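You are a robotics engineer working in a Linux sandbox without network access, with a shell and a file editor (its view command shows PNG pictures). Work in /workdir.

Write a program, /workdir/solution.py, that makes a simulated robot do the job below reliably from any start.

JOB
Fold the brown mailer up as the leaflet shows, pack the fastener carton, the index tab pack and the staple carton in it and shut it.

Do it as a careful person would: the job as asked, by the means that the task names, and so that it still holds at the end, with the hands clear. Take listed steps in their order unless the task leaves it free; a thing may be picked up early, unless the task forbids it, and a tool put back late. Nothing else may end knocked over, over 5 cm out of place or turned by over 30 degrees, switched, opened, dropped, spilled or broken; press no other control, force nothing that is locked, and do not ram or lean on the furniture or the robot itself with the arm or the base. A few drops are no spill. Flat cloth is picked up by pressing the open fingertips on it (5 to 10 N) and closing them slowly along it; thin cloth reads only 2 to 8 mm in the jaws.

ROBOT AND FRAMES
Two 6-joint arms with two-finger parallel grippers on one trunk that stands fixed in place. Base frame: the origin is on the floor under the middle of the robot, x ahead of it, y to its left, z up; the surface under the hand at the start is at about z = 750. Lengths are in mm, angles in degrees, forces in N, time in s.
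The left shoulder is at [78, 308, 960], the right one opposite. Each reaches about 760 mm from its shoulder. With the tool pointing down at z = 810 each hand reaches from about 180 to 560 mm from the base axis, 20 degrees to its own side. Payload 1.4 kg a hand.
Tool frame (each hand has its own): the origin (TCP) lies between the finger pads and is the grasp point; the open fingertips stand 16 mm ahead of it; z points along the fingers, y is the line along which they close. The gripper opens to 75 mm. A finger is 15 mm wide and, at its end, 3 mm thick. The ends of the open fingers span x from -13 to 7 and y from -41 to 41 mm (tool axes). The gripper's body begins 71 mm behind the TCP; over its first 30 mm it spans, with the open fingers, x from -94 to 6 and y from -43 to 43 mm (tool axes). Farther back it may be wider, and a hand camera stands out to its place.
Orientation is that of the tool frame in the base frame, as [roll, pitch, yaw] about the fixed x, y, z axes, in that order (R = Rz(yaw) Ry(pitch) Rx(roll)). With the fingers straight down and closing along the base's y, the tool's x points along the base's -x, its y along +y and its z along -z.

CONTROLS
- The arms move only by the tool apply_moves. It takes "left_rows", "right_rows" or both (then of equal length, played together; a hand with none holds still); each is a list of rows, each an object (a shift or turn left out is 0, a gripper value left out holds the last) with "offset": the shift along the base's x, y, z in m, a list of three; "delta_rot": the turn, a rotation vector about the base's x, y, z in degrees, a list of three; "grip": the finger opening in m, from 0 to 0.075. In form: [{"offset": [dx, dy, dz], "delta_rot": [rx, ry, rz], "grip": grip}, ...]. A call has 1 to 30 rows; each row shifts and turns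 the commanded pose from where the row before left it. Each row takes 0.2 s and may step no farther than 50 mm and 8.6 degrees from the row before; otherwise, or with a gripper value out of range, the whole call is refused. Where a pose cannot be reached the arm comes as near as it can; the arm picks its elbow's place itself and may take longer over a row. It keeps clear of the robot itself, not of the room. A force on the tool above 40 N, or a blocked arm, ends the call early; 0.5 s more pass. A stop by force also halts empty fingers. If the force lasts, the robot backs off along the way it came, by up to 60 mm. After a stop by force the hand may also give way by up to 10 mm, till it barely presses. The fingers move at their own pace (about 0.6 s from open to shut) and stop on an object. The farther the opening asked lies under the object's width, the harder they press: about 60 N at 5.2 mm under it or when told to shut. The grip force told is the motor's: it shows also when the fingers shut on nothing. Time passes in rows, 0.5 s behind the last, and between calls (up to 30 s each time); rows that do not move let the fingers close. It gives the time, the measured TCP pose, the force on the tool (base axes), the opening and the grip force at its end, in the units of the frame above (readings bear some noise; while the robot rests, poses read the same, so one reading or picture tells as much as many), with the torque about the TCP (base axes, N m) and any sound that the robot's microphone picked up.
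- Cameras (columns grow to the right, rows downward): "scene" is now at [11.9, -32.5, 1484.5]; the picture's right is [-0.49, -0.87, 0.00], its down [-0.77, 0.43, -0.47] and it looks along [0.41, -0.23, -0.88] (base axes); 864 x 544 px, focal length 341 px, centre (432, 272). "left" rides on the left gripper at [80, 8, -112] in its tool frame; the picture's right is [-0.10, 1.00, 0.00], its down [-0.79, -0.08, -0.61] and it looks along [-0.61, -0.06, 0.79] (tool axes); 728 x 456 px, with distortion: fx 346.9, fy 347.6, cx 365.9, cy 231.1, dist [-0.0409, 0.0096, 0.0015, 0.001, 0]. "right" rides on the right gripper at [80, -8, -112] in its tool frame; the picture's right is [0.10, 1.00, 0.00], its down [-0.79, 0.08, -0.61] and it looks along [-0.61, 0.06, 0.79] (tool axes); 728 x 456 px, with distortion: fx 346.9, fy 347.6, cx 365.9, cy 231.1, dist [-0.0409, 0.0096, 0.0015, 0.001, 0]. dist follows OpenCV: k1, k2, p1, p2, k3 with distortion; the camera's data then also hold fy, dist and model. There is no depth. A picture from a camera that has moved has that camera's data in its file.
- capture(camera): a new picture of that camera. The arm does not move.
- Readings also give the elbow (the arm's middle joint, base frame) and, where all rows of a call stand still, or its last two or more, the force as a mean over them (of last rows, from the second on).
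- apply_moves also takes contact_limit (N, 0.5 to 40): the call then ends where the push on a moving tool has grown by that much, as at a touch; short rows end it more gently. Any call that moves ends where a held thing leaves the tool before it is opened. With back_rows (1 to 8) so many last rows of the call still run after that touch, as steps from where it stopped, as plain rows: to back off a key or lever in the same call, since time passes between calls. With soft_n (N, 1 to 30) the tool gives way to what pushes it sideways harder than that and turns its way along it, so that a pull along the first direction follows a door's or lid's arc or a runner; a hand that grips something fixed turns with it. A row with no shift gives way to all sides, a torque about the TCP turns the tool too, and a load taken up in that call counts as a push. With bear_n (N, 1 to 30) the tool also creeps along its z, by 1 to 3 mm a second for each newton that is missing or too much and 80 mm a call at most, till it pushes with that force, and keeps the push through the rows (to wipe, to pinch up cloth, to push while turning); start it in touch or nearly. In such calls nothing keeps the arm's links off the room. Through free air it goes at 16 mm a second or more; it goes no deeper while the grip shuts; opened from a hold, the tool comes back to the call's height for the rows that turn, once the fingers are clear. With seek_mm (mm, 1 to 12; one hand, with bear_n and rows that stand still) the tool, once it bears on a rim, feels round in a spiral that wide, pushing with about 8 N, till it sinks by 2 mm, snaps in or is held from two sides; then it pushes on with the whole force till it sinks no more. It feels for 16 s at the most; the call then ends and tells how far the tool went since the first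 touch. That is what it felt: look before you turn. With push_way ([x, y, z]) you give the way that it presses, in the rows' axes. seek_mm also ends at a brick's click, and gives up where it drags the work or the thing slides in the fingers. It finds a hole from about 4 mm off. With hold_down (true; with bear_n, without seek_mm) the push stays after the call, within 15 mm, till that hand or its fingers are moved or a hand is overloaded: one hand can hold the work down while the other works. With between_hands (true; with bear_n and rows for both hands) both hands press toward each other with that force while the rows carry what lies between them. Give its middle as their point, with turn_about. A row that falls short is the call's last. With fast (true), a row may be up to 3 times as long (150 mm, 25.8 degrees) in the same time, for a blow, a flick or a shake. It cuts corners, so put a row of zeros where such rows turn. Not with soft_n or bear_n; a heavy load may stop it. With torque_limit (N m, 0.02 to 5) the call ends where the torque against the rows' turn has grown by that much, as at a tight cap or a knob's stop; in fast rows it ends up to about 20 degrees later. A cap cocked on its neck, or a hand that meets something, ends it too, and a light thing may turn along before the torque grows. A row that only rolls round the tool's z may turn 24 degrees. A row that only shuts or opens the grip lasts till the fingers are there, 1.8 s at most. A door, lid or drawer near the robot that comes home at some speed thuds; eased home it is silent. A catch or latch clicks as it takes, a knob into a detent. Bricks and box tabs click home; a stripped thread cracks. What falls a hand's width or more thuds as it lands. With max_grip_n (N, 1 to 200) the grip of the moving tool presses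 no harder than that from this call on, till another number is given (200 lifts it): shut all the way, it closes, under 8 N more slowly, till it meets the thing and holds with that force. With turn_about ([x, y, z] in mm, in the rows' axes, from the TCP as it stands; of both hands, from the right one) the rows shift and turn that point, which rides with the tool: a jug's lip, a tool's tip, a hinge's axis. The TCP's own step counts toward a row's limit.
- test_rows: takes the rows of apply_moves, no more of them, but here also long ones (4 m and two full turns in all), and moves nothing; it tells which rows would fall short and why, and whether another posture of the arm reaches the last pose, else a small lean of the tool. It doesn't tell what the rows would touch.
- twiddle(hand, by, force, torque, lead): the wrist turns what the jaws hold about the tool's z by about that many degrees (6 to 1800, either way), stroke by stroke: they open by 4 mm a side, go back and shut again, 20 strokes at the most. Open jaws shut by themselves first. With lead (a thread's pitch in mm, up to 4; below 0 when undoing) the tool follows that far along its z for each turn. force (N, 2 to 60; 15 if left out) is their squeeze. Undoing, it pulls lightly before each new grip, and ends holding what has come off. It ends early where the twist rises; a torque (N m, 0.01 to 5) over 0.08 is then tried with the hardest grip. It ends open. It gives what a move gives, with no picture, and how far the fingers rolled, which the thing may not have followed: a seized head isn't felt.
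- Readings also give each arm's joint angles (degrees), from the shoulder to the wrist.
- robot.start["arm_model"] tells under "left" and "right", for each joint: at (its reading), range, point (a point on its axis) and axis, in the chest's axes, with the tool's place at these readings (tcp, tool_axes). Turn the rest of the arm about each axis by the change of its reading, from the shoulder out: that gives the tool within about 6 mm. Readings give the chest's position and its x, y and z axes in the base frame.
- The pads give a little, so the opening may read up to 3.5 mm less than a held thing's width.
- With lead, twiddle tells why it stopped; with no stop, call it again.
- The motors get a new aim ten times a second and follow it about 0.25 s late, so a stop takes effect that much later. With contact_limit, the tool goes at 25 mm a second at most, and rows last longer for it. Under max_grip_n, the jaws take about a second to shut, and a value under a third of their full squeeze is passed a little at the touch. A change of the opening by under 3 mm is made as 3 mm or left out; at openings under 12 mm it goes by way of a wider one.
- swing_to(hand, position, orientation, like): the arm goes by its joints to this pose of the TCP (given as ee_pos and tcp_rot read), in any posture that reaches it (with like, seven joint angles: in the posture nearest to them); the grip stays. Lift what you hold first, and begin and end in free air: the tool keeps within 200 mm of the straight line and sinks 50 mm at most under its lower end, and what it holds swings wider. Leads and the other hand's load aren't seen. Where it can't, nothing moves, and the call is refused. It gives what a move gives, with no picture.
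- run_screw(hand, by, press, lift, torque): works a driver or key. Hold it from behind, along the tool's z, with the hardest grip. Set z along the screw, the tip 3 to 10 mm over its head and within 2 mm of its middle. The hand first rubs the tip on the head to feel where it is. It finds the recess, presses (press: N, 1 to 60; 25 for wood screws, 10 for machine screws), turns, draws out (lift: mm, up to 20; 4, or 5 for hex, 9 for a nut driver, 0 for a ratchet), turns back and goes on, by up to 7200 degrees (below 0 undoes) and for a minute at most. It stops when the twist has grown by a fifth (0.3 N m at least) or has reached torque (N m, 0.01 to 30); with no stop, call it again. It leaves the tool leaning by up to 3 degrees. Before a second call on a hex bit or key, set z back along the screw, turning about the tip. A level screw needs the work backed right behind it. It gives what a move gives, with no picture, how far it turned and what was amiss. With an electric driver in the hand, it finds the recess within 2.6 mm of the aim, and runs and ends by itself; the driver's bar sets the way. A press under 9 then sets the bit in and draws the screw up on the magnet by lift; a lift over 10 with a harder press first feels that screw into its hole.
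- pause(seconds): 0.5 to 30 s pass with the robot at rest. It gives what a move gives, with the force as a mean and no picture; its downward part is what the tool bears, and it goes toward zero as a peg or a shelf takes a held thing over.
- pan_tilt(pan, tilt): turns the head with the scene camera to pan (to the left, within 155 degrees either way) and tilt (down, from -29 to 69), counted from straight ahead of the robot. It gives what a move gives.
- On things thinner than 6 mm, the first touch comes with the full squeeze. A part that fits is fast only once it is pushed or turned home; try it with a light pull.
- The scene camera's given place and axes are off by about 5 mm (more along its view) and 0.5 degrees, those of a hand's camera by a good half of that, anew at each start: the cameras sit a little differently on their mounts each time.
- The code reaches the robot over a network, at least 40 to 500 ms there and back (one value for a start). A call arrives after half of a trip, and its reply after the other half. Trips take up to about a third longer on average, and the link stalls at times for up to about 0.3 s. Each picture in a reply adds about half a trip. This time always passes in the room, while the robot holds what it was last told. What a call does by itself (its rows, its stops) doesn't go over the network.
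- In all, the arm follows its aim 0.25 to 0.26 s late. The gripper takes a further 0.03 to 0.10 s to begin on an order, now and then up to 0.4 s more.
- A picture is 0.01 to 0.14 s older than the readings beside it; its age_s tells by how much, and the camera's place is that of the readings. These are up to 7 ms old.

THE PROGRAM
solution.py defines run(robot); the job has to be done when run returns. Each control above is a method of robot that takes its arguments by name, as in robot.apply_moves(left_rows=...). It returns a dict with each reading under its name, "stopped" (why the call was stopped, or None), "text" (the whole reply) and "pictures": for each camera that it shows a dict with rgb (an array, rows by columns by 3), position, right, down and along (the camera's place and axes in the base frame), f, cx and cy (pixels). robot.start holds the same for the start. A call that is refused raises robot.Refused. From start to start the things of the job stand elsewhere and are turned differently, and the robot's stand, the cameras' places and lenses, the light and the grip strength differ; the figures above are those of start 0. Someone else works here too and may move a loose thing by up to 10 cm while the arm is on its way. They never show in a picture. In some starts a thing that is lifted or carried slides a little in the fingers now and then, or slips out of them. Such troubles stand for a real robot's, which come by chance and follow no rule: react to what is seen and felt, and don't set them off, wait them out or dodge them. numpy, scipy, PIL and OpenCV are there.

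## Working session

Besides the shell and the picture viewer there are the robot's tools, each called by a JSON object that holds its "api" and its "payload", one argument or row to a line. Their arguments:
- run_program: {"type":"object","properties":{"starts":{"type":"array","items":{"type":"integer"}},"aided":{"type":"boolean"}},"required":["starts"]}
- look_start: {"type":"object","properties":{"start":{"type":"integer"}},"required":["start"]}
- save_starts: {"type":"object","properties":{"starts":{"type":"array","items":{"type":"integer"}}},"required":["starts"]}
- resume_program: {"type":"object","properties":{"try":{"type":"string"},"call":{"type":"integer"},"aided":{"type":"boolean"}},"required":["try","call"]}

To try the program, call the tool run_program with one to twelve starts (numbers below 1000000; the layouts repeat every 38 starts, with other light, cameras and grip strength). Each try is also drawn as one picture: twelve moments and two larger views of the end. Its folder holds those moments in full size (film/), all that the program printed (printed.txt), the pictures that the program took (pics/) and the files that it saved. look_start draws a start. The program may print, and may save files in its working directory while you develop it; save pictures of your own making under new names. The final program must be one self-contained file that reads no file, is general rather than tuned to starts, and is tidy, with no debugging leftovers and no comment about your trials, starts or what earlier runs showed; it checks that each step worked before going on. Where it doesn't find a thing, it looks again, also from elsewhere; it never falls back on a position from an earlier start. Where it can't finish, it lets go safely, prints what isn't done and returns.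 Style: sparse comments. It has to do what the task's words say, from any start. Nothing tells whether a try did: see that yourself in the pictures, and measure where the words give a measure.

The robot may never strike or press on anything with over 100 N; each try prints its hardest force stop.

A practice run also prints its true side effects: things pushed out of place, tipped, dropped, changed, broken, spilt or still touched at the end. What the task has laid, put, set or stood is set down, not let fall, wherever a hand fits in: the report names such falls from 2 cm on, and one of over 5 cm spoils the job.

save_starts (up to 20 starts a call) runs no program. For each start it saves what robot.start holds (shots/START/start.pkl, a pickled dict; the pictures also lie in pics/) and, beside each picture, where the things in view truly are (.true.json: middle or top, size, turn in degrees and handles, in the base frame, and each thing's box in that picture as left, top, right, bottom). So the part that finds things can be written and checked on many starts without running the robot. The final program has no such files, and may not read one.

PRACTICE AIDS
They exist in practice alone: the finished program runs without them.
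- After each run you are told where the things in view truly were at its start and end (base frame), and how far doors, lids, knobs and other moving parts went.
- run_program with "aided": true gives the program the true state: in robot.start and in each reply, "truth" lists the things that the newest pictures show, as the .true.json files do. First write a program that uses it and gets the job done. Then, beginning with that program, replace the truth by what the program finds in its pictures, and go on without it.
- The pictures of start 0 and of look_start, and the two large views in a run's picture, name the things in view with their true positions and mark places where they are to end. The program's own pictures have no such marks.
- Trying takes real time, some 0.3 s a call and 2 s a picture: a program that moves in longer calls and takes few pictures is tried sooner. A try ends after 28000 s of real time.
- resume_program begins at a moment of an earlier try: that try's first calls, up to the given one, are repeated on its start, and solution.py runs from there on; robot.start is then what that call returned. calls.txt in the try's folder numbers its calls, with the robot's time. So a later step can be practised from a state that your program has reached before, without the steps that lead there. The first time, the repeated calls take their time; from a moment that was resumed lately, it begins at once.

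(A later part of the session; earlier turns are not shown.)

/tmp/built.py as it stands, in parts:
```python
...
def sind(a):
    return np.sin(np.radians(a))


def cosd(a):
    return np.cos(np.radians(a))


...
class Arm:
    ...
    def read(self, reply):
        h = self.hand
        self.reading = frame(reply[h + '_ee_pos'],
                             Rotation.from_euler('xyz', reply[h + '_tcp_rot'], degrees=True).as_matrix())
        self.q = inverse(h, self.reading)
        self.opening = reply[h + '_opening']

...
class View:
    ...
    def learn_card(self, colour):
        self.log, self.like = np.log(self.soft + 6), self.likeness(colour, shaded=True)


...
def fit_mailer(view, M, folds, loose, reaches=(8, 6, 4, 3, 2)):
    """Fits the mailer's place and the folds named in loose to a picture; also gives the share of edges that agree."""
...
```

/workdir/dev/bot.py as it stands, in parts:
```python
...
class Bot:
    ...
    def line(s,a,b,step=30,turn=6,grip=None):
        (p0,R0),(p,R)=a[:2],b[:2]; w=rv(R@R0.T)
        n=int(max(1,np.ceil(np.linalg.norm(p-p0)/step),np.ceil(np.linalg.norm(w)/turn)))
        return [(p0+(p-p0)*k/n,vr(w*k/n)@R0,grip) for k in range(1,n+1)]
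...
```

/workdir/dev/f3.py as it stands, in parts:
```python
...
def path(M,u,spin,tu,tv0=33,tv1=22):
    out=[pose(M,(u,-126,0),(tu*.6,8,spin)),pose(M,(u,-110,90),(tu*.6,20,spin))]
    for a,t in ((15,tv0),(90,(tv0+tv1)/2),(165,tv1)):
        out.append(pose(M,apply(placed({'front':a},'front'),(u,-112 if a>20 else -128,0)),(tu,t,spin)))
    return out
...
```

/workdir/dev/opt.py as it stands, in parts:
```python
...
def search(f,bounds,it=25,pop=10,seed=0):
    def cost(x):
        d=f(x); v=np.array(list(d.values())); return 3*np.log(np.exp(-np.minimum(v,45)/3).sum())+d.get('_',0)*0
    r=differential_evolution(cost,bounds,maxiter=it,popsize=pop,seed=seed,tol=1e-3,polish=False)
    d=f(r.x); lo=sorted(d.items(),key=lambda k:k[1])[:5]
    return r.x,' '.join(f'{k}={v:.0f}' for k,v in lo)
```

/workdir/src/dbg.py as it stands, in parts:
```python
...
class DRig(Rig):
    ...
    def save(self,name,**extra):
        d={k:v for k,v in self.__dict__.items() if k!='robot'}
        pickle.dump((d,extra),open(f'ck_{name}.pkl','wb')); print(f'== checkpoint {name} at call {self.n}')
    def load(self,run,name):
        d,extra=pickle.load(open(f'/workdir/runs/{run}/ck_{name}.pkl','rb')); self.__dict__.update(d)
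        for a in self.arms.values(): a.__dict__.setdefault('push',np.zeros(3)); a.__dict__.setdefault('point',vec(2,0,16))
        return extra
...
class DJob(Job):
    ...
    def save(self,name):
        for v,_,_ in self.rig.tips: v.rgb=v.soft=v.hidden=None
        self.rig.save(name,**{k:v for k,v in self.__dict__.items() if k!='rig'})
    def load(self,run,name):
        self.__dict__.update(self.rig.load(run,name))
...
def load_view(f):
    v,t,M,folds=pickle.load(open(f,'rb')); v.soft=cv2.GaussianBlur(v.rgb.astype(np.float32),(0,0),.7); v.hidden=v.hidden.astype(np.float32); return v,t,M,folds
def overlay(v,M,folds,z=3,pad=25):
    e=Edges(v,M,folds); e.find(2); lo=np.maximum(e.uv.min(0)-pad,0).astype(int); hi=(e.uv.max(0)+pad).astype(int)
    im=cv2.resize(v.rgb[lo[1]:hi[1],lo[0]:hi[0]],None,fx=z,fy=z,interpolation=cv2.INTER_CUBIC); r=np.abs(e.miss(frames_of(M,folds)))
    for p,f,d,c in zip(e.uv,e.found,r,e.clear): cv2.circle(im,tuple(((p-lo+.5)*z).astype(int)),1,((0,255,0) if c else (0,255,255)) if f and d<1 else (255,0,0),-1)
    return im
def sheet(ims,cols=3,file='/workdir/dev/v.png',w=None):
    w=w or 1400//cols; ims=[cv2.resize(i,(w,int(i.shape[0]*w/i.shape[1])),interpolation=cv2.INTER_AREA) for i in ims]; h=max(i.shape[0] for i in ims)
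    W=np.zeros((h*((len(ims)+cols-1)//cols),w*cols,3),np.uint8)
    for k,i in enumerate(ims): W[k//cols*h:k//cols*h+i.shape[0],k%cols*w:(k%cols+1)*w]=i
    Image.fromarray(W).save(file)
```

```bash
cd /workdir; cat > dev/lagfit.py <<'E'
import sys,pickle; sys.path.insert(0,'/workdir/src')
from dbg import *
np.set_printoptions(precision=2)
def loads(q):
    a=q[1]; b=q[1]+q[2]-90; c=b+q[3]
    return sind(a),(245*cosd(b)+60*sind(b))/252,cosd(c)
D=[]
for si,s in enumerate((75,74,66)):
  L=pickle.load(open(f'runs/063_start{s}/lag.pkl','rb'))
  for hi,h in enumerate(HANDS):
    R=[r for r in L if r[0]==h]
    kind=np.array([r[1] for r in R]); aim,way,cmd,q=[np.array([r[k] for r in R]) for k in (2,3,4,5)]
    d=lambda x: np.vstack([np.zeros(6),np.diff(x,axis=0)])
    D.append(dict(kind=kind,aim=aim,way=way,cmd=cmd,q=q,err=cmd-q,dq=d(q),da=d(aim),dc=d(cmd),X=np.array([loads(x) for x in q]),g=np.full(len(q),2*si+hi),pw=np.vstack([np.zeros(6),way[:-1]])))
D={k:np.concatenate([d[k] for d in D]) for k in D[0]}
im=np.full((6*200,1400,3),255,np.uint8)
for j in range(6):
    m=(np.abs(D['da'][:,j])>.25)&(D['kind']!='wait')&(np.abs(D['way'][:,j])==1); w=D['way'][m,j]; e=D['err'][m,j]; X=D['X'][m]
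    F={0:[],1:[0,1,2],2:[1,2],3:[2],4:[],5:[]}[j]
    A=np.c_[w,w[:,None]*X[:,F],X[:,F]]; c=np.linalg.lstsq(A,e,rcond=None)[0]; r=e-A@c
    print(j+1,m.sum(),c,'sd %.2f'%r.std(),'per arm f',np.array([(r*w)[D['g'][m]==g].mean() for g in range(6)]),'bias',np.array([r[D['g'][m]==g].mean() for g in range(6)]))
    da=np.abs(D['da'][m,j]); rev=D['pw'][m,j]!=w
    for k,x in enumerate((np.log(da)*60+120,(D['q'][m,j]-D['q'][m,j].min())/np.ptp(D['q'][m,j])*440+480,)):
        for xx,y,rv,kk,g in zip(x,r*w,rev,D['kind'][m],D['g'][m]):
            if k==0 or g==0: cv2.circle(im,(int(xx),int(j*200+100-y*80)),2,(0,150,0) if kk=='swing' else (255,0,0) if rv else (0,0,255),-1)
    for xx,y,ww,g in zip((D['q'][m,j]-D['q'][m,j].min())/np.ptp(D['q'][m,j])*440+940,r,w,D['g'][m]):
        if g==0: cv2.circle(im,(int(xx),int(j*200+100-y*80)),2,(255,0,0) if ww>0 else (0,0,255),-1)
    cv2.line(im,(0,j*200+100),(1400,j*200+100),(0,0,0))
Image.fromarray(im).save('dev/v.png')
E
python3 dev/lagfit.py
```

```text
1 552 [0.43] sd 0.22 per arm f [-0.02 -0.07  0.08 -0.01  0.03 -0.01] bias [-0.09  0.12 -0.04 -0.11  0.01  0.  ]
2 558 [ 0.69  1.15  0.35  0.19 -0.15 -0.1  -0.08] sd 0.35 per arm f [-0.02  0.03 -0.13  0.02  0.12 -0.02] bias [ 0.16 -0.15  0.14 -0.11  0.11 -0.15]
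3 561 [ 0.08  1.01  0.24 -0.31  0.08] sd 0.45 per arm f [ 0.01 -0.01 -0.11 -0.04  0.17 -0.02] bias [-0.22  0.01  0.01  0.19 -0.16  0.16]
4 570 [1.26 0.34 0.07] sd 0.39 per arm f [-0.   -0.01  0.05 -0.21  0.18  0.  ] bias [ 0.1   0.11 -0.1  -0.1  -0.   -0.07]
5 408 [1.03] sd 0.24 per arm f [ 0.11 -0.01 -0.15 -0.01 -0.07  0.13] bias [-0.04  0.1  -0.07 -0.03 -0.01  0.03]
6 549 [1.] sd 0.25 per arm f [ 0.01 -0.07 -0.02  0.02  0.02  0.04] bias [-0.08  0.2  -0.03 -0.02  0.01  0.05]
```

View /workdir/dev/v.png

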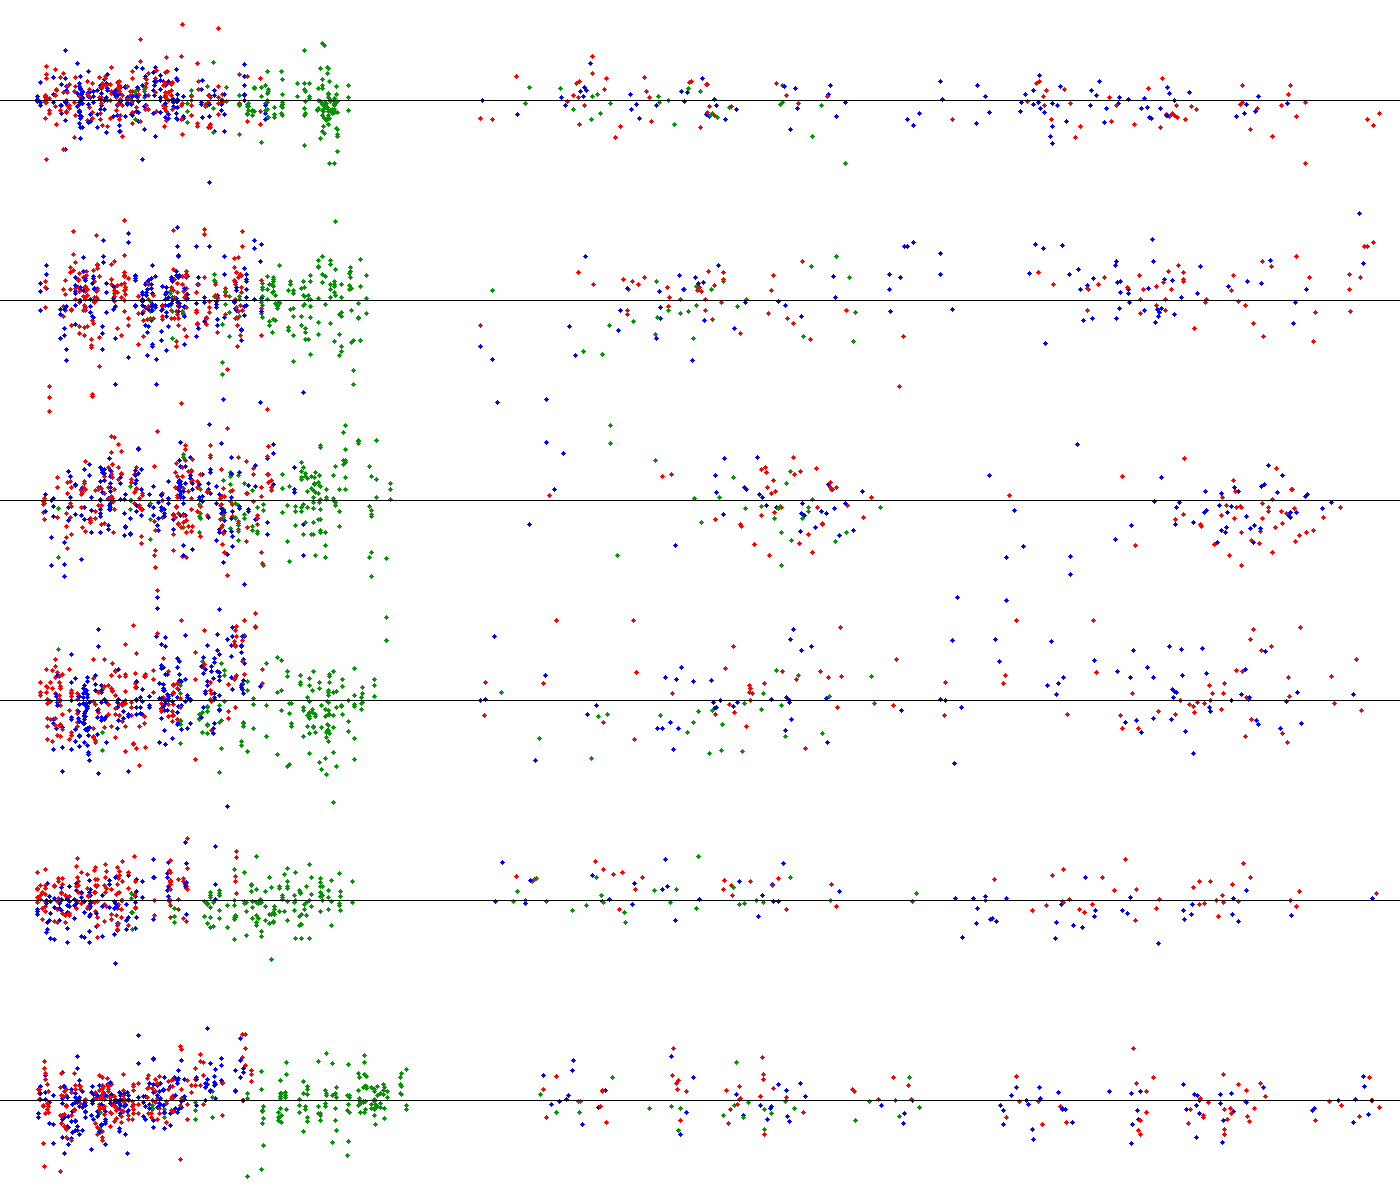

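```bash
cd /workdir; cat >> dev/lagfit.py <<'E'
print()
for j in range(6):
    F={0:[],1:[0,1,2],2:[1,2],3:[2],4:[],5:[]}[j]; w=D['way'][:,j]; X=D['X']; e=D['err'][:,j]
    m=(np.abs(D['da'][:,j])>.2)&(D['kind']!='wait')&(np.abs(w)==1)
    A=np.c_[w,w[:,None]*X[:,F],X[:,F]]; c=np.linalg.lstsq(A[m],e[m],rcond=None)[0]; r=e-A@c
    out=[]
    for lo,hi in ((.2,.7),(.7,2),(2,8)):
        p=m[1:]&m[:-1]&(np.abs(D['da'][1:,j])>lo)&(np.abs(D['da'][1:,j])<hi)&(D['kind'][1:]!='swing')
        for same in (True,False):
            k=p&((w[1:]==w[:-1])==same); out.append(np.corrcoef(r[1:][k],r[:-1][k])[0,1] if k.sum()>8 else np.nan)
    # ripple
    best=[]
    for per in np.exp(np.linspace(np.log(1.5),np.log(200),900)):
        ex=0
        for g in range(6):
            k=m&(D['g']==g); ph=2*np.pi*D['q'][k,j]/per; B=np.c_[np.sin(ph),np.cos(ph),w[k]*np.sin(ph),w[k]*np.cos(ph)]; rr=r[k]-r[k].mean()
            ex+=(rr**2).sum()-((rr-B@np.linalg.lstsq(B,rr,rcond=None)[0])**2).sum()
        best.append((ex/(r[m]**2).sum(),per))
    print(j+1,np.array(out),np.array(max(best)))
a=D['X']
m=(np.abs(D['da'][:,1])>.25)&(D['kind']!='wait')&(np.abs(D['way'][:,1])==1); w=D['way'][m,1]
for j,load in ((1,a@vec(1,.55,.2)),(2,a@vec(0,1,.3)),(3,a[:,2])):
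    m=(np.abs(D['da'][:,j])>.25)&(D['kind']!='wait')&(np.abs(D['way'][:,j])==1); w=D['way'][m,j]
    A=np.c_[w,w*load[m],load[m]]; c=np.linalg.lstsq(A,D['err'][m,j],rcond=None)[0]; print(j+1,c,(D['err'][m,j]-A@c).std(),load.min(),load.max())
E
python3 dev/lagfit.py | tail -10
```

```text
1 [0.63 0.61 0.49 0.42 0.29 0.48] [ 0.08 25.56]
2 [0.5  0.53 0.74 0.49 0.48 0.6 ] [0.07 8.7 ]
3 [0.4  0.25 0.86 0.66 0.34 0.46] [  0.1 200. ]
4 [0.4  0.13 0.55 0.52 0.16 0.34] [  0.09 200.  ]
5 [0.33 0.11 0.21 0.07 0.1  0.03] [  0.18 200.  ]
6 [0.54 0.69 0.21 0.35 0.37 0.49] [ 0.08 24.07]
2 [ 0.41  1.14 -0.19] 0.34723191806998355 0.03728559739237028 1.422663130772955
3 [ 0.22  0.85 -0.24] 0.45128659974548363 0.8970187977943801 1.2160181687125426
4 [1.26 0.34 0.07] 0.3905916038403186 -0.1250667164720459 0.753336226346987
```

```bash
cd /workdir; cat > dev/bw.py <<'E'
import sys,glob,re; sys.path.insert(0,'/workdir/src')
from dbg import *
import io
for run in sorted(glob.glob('runs/062_start*')):
    lines=open(run+'/out.txt').read().split('\n'); 
    k0=next((i for i,l in enumerate(lines) if 'checkpoint s6' in l),None)
    if k0 is None: continue
    k1=next(i for i,l in enumerate(lines) if i>k0 and ' upright' in l)
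    print(run[-2:])
    for l in lines[k0:k1+1]:
        m=re.search(r'back=([\d.]+)',l); b=re.search(r' B=([\d.]+)',l); L=re.search(r' L=([-\d.]+)',l); M=re.search(r'M=\S+ \S+ \S+',l)
        if (m and float(m[1])>70) or re.search('tilted|wedged|upright',l):
            print('   ',l.split(':')[0][:75],'| B',b[1] if b else '~90','L',L[1] if L else '~0',M[0] if M else '', (re.search(r'R\[.*',l) or [''])[0])
E
python3 dev/bw.py
```

```text
64
    #293 601s located [ 397.6 -231.5] -89.4 back=93.2 front=85.9 0.58 | B 92.4 L ~0 M=386,-244,751 -91 t0 R[87.6 21.1 32.1]o2
    #295 603s located [ 397.4 -231.5] -89.5 back=93.2 front=85.8 0.57 | B 92.4 L ~0 M=386,-244,751 -91 t0 R[86.5 30.7 33.6]o2
    #297 604s located [ 398.6 -231.8] -89.0 back=89.4 front=85.6 0.56 | B 88.3 L ~0 M=387,-244,751 -90 t0 R[86.2 35.5 36.2]o2
    #299 605s located [ 398.3 -231.7] -89.1 back=87.9 front=85.4 0.57 | B 86.8 L ~0 M=387,-244,751 -91 t0 R[86.3 34.2 36.9]o2
    #304 615s tilted | B 86.4 L ~0 M=387,-244,758 -91 t4 R[88.2 35.1 37.6]o2
    #306 619s wedged | B 86.8 L ~0 M=385,-246,751 -90 t0 R[86.3 34.7 36.4]o2
    #309 626s upright | B 86.9 L ~0 M=383,-247,751 -89 t0 R[86.1 34.5 36.3]o2
65
    #243 562s located [ 399.7 -230.6] -90.6 back=93.1 front=84.3 0.61 | B 92.4 L ~0 M=392,-235,751 -91 t0 R[89.7 23.3 33.9]o2
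    #245 564s located [ 399.6 -230.6] -90.6 back=93.1 front=84.4 0.60 | B 92.4 L ~0 M=392,-235,751 -91 t0 R[88.4 28.8 35.2]o2
    #247 566s located [ 400.8 -230.9] -90.5 back=89.5 front=84.4 0.59 | B ~90 L ~0 M=392,-236,751 -91 t0 R[88.3 33.4 37.7]o2
    #249 568s located [ 400.8 -231. ] -90.4 back=87.9 front=84.5 0.60 | B 86.9 L ~0 M=392,-236,752 -91 t0 R[88.1 32.9 38.4]o2
    #254 579s tilted | B 86.8 L ~0 M=393,-236,759 -91 t4 R[89.7 33.8 39.1]o2
    #256 583s wedged | B 87.1 L ~0 M=393,-236,751 -91 t0 R[88.  32.8 38. ]o2
    #259 591s upright | B 87.2 L ~0 M=391,-237,751 -90 t0 R[88.2 32.9 37.8]o2
66
    #302 681s located [ 404.7 -231.9] -93.4 back=93.1 front=85.9 0.53 | B 92.0 L ~0 M=391,-232,752 -93 t0 R[89.9 26.1 33.1]o2
    #304 683s located [ 404.7 -231.9] -93.4 back=93.2 front=85.9 0.54 | B 92.1 L ~0 M=391,-232,752 -93 t0 R[86.1 27.9 34.7]o2
    #306 684s located [ 406.  -232.1] -92.9 back=87.9 front=86.1 0.55 | B 87.2 L ~0 M=393,-232,752 -93 t0 R[84.8 33.7 38.1]o2
    #311 695s tilted | B 86.8 L ~0 M=391,-233,759 -93 t5 R[87.2 30.9 38.8]o2
    #313 699s wedged | B 86.6 L ~0 M=391,-235,752 -93 t0 R[85.  31.7 38.2]o2
    #316 707s upright | B 86.9 L ~0 M=390,-237,751 -91 t0 R[84.4 34.2 37.8]o2
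67
    #235 499s located [ 392.5 -227. ] -94.6 back=92.6 front=88.4 0.57 | B 92.4 L ~0 M=383,-229,751 -94 t0 R[91.5 22.6 31.4]o2
    #237 501s located [ 392.5 -226.9] -94.6 back=92.6 front=88.5 0.58 | B 92.4 L ~0 M=383,-229,751 -94 t0 R[90.3 35.9 34.5]o2
    #239 502s located [ 393.4 -227.4] -94.5 back=87.9 front=88.1 0.57 | B 87.5 L ~0 M=383,-229,752 -94 t0 R[89.4 40.  37.7]o2
    #244 512s tilted | B 87.3 L ~0 M=383,-229,759 -94 t4 R[91.8 39.  38.1]o2
    #246 515s wedged | B 87.3 L ~0 M=383,-230,752 -95 t0 R[89.1 38.7 37.3]o2
    #249 523s upright | B 87.4 L ~0 M=380,-233,751 -92 t0 R[88.9 39.8 37.3]o2
68
    #278 558s located [ 391.6 -237.1] -93.3 back=91.8 front=84.0 0.59 | B ~90 L ~0 M=393,-241,752 -93 t0 R[88.5 20.2 34. ]o2
    #280 560s located [ 392.4 -237.1] -93.1 back=92.0 front=83.9 0.58 | B ~90 L ~0 M=394,-241,752 -93 t0 R[85.1 30.4 35.4]o2
    #282 561s located [ 396.6 -238.6] -91.7 back=88.5 front=84.1 0.60 | B 87.1 L ~0 M=398,-243,751 -92 t0 R[84.6 38.8 37.7]o2
    #287 570s tilted | B 86.9 L ~0 M=398,-243,759 -92 t4 R[86.  33.  39.6]o2
    #289 573s wedged | B 87.0 L ~0 M=397,-245,751 -92 t0 R[84.2 32.4 37.3]o2
    #292 581s upright | B 87.3 L ~0 M=396,-247,751 -91 t0 R[84.4 32.9 37.1]o2
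69
    #325 683s located [ 407.4 -222.9] -94.1 back=92.8 front=87.0 0.60 | B 92.4 L ~0 M=411,-220,752 -94 t0 R[91.3 24.5 35.9]o2
    #327 684s located [ 407.4 -222.8] -94.2 back=92.8 front=86.9 0.60 | B 92.4 L ~0 M=411,-220,752 -94 t0 R[91.8 26.7 37.4]o2
    #329 686s located [ 408.5 -223.3] -94.1 back=88.8 front=86.6 0.64 | B 88.4 L ~0 M=412,-220,752 -94 t0 R[91.2 31.3 40.9]o2
    #334 696s tilted | B 88.2 L ~0 M=412,-220,759 -94 t4 R[92.8 29.8 41.1]o2
    #336 700s wedged | B 88.0 L ~0 M=412,-221,751 -94 t0 R[90.7 30.1 40.7]o2
    #339 708s upright | B 87.9 L ~0 M=409,-223,751 -92 t0 R[91.  30.1 40.7]o2
70
    #344 732s located [ 391.6 -230.6] -90.9 back=91.8 front=85.7 0.60 | B ~90 L ~0 M=398,-223,752 -89 t0 R[88.  20.1 36.7]o2
    #346 734s located [ 391.6 -230.6] -90.9 back=91.8 front=85.7 0.60 | B ~90 L ~0 M=398,-223,751 -89 t0 R[86.9 26.5 38. ]o2
    #348 735s located [ 398.  -232.3] -89.6 back=88.5 front=86.4 0.62 | B 87.9 L ~0 M=404,-225,752 -88 t0 R[87.  37.6 40.2]o2
    #353 745s tilted | B 87.9 L ~0 M=406,-225,759 -88 t4 R[89.  30.9 41.5]o2
    #355 749s wedged | B 88.4 L ~0 M=405,-225,752 -88 t0 R[86.1 29.2 39.2]o2
    #358 757s upright | B ~90 L ~0 M=404,-226,751 -87 t0 R[86.2 29.3 39.1]o2
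71
    #304 616s located [ 385.6 -223.6] -94.2 back=88.5 front=86.0 0.65 | B 88.4 L ~0 M=388,-222,752 -94 t0 R[88.4 14.9 36.6]o2
    #306 617s located [ 385.7 -223.7] -94.1 back=86.1 front=86.2 0.58 | B ~90 L ~0 M=388,-222,751 -94 t0 R[88.3 30.5 37.8]o2
    #308 618s located [ 392.1 -223.6] -94.5 back=87.9 front=86.3 0.54 | B ~90 L ~0 M=395,-222,752 -94 t0 R[88.4 33.4 36.9]o2
    #313 628s tilted | B ~90 L ~0 M=398,-222,759 -95 t4 R[91.3 31.4 38.1]o2
    #315 632s wedged | B 91.8 L ~0 M=405,-223,752 -93 t0 R[88.7 27.7 36.6]o2
    #318 640s upright | B 91.9 L ~0 M=406,-223,751 -94 t0 R[88.8 29.1 36.5]o2
72
    #252 556s located [ 387.  -232.4] -88.3 back=87.0 front=86.1 0.48 | B 92.1 L -1.7 M=362,-240,752 -89 t0 R[88.5 21.8 30.8]o2
    #254 558s located [ 386.9 -232.3] -88.3 back=87.0 front=86.1 0.47 | B 92.2 L -1.7 M=362,-240,751 -89 t0 R[85.7 29.6 33.2]o2
    #256 559s located [ 387.2 -232.3] -88.3 back=87.0 front=86.0 0.46 | B 92.4 L -1.6 M=362,-240,751 -89 t0 R[85.7 29.6 33.2]o2
    #261 569s tilted | B 91.9 L ~0 M=360,-242,758 -90 t4 R[88.8 28.8 34. ]o2
    #263 573s wedged | B 92.4 L ~0 M=361,-243,751 -89 t0 R[85.8 29.3 33.3]o2
    #266 581s upright | B 92.4 L ~0 M=363,-249,751 -89 t0 R[90.7 30.3 32.9]o2
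73
    #333 690s located [ 393.4 -226.8] -92.7 back=90.5 front=87.0 0.65 | B ~90 L ~0 M=397,-226,752 -92 t0 R[88.4 19.8 35.2]o2
    #335 691s located [ 393.4 -226.8] -92.7 back=90.6 front=86.7 0.64 | B ~90 L ~0 M=397,-226,752 -92 t0 R[87.5 28.7 36.5]o2
    #337 692s located [ 398.5 -227. ] -92.3 back=88.5 front=87.2 0.65 | B 87.7 L ~0 M=402,-226,751 -92 t0 R[87.1 36.6 38. ]o2
    #342 702s tilted | B 69.5 L ~0 M=414,-217,757 -105 t3 R[91.9 28.5 37.2]o2
    #344 706s wedged | B 71.4 L ~0 M=418,-226,751 -105 t0 R[87.4 30.9 35.1]o2
    #347 714s upright | B 71.9 L ~0 M=407,-234,751 -98 t0 R[89.1 33.4 35.1]o2
74
    #284 589s located [ 390.1 -236.1] -92.9 back=91.7 front=85.2 0.56 | B ~90 L ~0 M=383,-227,752 -91 t0 R[90.  19.1 35. ]o2
    #286 590s located [ 390.3 -236.2] -92.9 back=91.7 front=85.2 0.56 | B ~90 L ~0 M=383,-227,752 -91 t0 R[88.2 27.3 35.7]o2
    #288 592s located [ 394.1 -237.2] -91.8 back=88.5 front=84.9 0.60 | B 87.7 L ~0 M=387,-228,752 -90 t0 R[87.3 35.  38. ]o2
    #293 601s tilted | B 87.4 L ~0 M=389,-228,759 -91 t5 R[90.1 31.8 39.4]o2
    #295 605s wedged | B 87.6 L ~0 M=389,-228,752 -91 t0 R[87.1 29.5 37.7]o2
    #298 613s upright | B 87.8 L ~0 M=387,-230,751 -90 t0 R[87.4 29.9 37.6]o2
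75
    #423 846s located [ 398.1 -231. ] -91.8 back=88.5 front=86.8 0.50 | B ~90 L ~0 M=396,-230,752 -92 t0 R[87.2 18.  30.3]o2
    #425 847s located [ 398.1 -231. ] -91.8 back=88.6 front=86.9 0.51 | B ~90 L ~0 M=396,-230,752 -92 t0 R[86.7 29.2 32. ]o2
    #430 857s tilted | B ~90 L ~0 M=394,-231,759 -92 t4 R[89.7 27.9 34.7]o2
    #432 860s wedged | B ~90 L ~0 M=397,-233,752 -91 t0 R[86.7 29.1 32.2]o2
    #435 868s upright | B 91.8 L ~0 M=395,-235,751 -90 t0 R[86.4 29.8 32.2]o2
```

```bash
cd /workdir; dev/g 062 73 325 360; python3 - <<'E'
import sys; sys.path.insert(0,'/workdir/src')
from dbg import *
ims=[]
for f in ('71/v_306','71/v_308','72/v_254','75/v_425','73/v_337','64/v_299'):
    v,t,M,folds=load_view(f'runs/062_start{f}_located_scene.pkl'); d,e=pickle.load(open(f'runs/062_start{f[:2]}/ck_s6.pkl','rb')); v.learn_card(e['card'])
    M,folds,_=fit_mailer(v,M,folds,('back','front')); ims.append(overlay(v,M,folds)); print(f,folds['back'],t['back wall']['now'])
sheet(ims,3)
E
```

```text
#326 675s pinched right back ear: M=385,-225,752 -94 t0 B=33.0 lfe=94.0 rfe=92.4 rbe=96.7 L[-54.8 -60.4 37.5]o2 R[87.8 69.5 46.9]o2
#327 677s front 89.3: M=385,-225,751 -94 t0 B=55.2 lfe=94.0 rfe=92.4 lbe=91.6 rbe=97.0 L[-54.8 -60.4 37.5]o2 R[88.8 53.2 47.5]o2
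#333 690s located [ 393.4 -226.8] -92.7 back=90.5 front=87.0 0.65: M=397,-226,752 -92 t0 lfe=94.0 rfe=92.4 lbe=91.6 rbe=98.5 R[88.4 19.8 35.2]o2
#335 691s located [ 393.4 -226.8] -92.7 back=90.6 front=86.7 0.64: M=397,-226,752 -92 t0 lfe=94.0 rfe=92.4 lbe=91.6 rbe=98.5 R[87.5 28.7 36.5]o2
#337 692s located [ 398.5 -227. ] -92.3 back=88.5 front=87.2 0.65: M=402,-226,751 -92 t0 B=87.7 lfe=94.0 rfe=92.4 lbe=91.6 rbe=99.0 R[87.1 36.6 38. ]o2
#342 702s tilted: M=414,-217,757 -105 t3 B=69.5 rfe=92.2 rbe=85.9 ro=3.2 L[-255.5 -0.5 13.7]o0 R[91.9 28.5 37.2]o2
#344 706s wedged: M=418,-226,751 -105 t0 B=71.4 rfe=92.2 lo=3.9 lt=2.1 li=1.7 L[-246.7 2.9 -1.8]o0 R[87.4 30.9 35.1]o2
#347 714s upright: M=407,-234,751 -98 t0 B=71.9 lfe=93.9 rfe=92.2 rbe=95.6 lo=81.5 lt=29.9 li=6.9 L[-84.5 -1.7 116.8]o0 R[89.1 33.4 35.1]o2
#350 718s rolling 0.0 0.2: M=402,-236,751 -95 t0 B=71.8 lfe=93.9 rfe=92.2 lbe=96.7 rbe=97.7 lt=66.6 li=17.2 L[-77.8 -0.6 67.9]o63 R[88.8 33.4 35.1]o2
#352 720s rolling 0.2 2.7: M=402,-236,751 -95 t0 B=71.8 lfe=93.9 rfe=92.2 lbe=96.6 rbe=97.7 lt=58.5 li=43.8 L[-76.6 -1.9 58.2]o56 R[88.7 33.5 35.1]o2
#354 721s rolling 0.3 2.4: M=403,-236,751 -95 t0 B=71.8 lfe=93.9 rfe=92.2 rbe=97.7 lt=48.8 li=77.5 L[-76.6 2.2 47.9]o46 R[88.8 33.5 35.1]o2
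#355 723s deep: M=403,-236,752 -95 t0 B=71.8 lfe=93.9 rfe=92.2 lbe=92.1 rbe=97.7 lt=40.3 li=96.9 L[-75.4 3.2 41.4]o38 R[88.5 33.4 34.9]o2
#358 727s squeezed: M=403,-236,752 -95 t1 B=72.4 lfe=94.1 rfe=92.1 rbe=97.9 lt=36.4 li=115.1 L[-81.9 3.3 42.1]o23 R[89.1 33.5 34.9]o2
71/v_306 86.11695282334534 88.5
71/v_308 87.93585573901358 90.7
72/v_254 86.99399911028088 92.2
75/v_425 88.56104062867219 91.5
73/v_337 88.45339164915659 87.7
64/v_299 87.91453527727018 86.8
```

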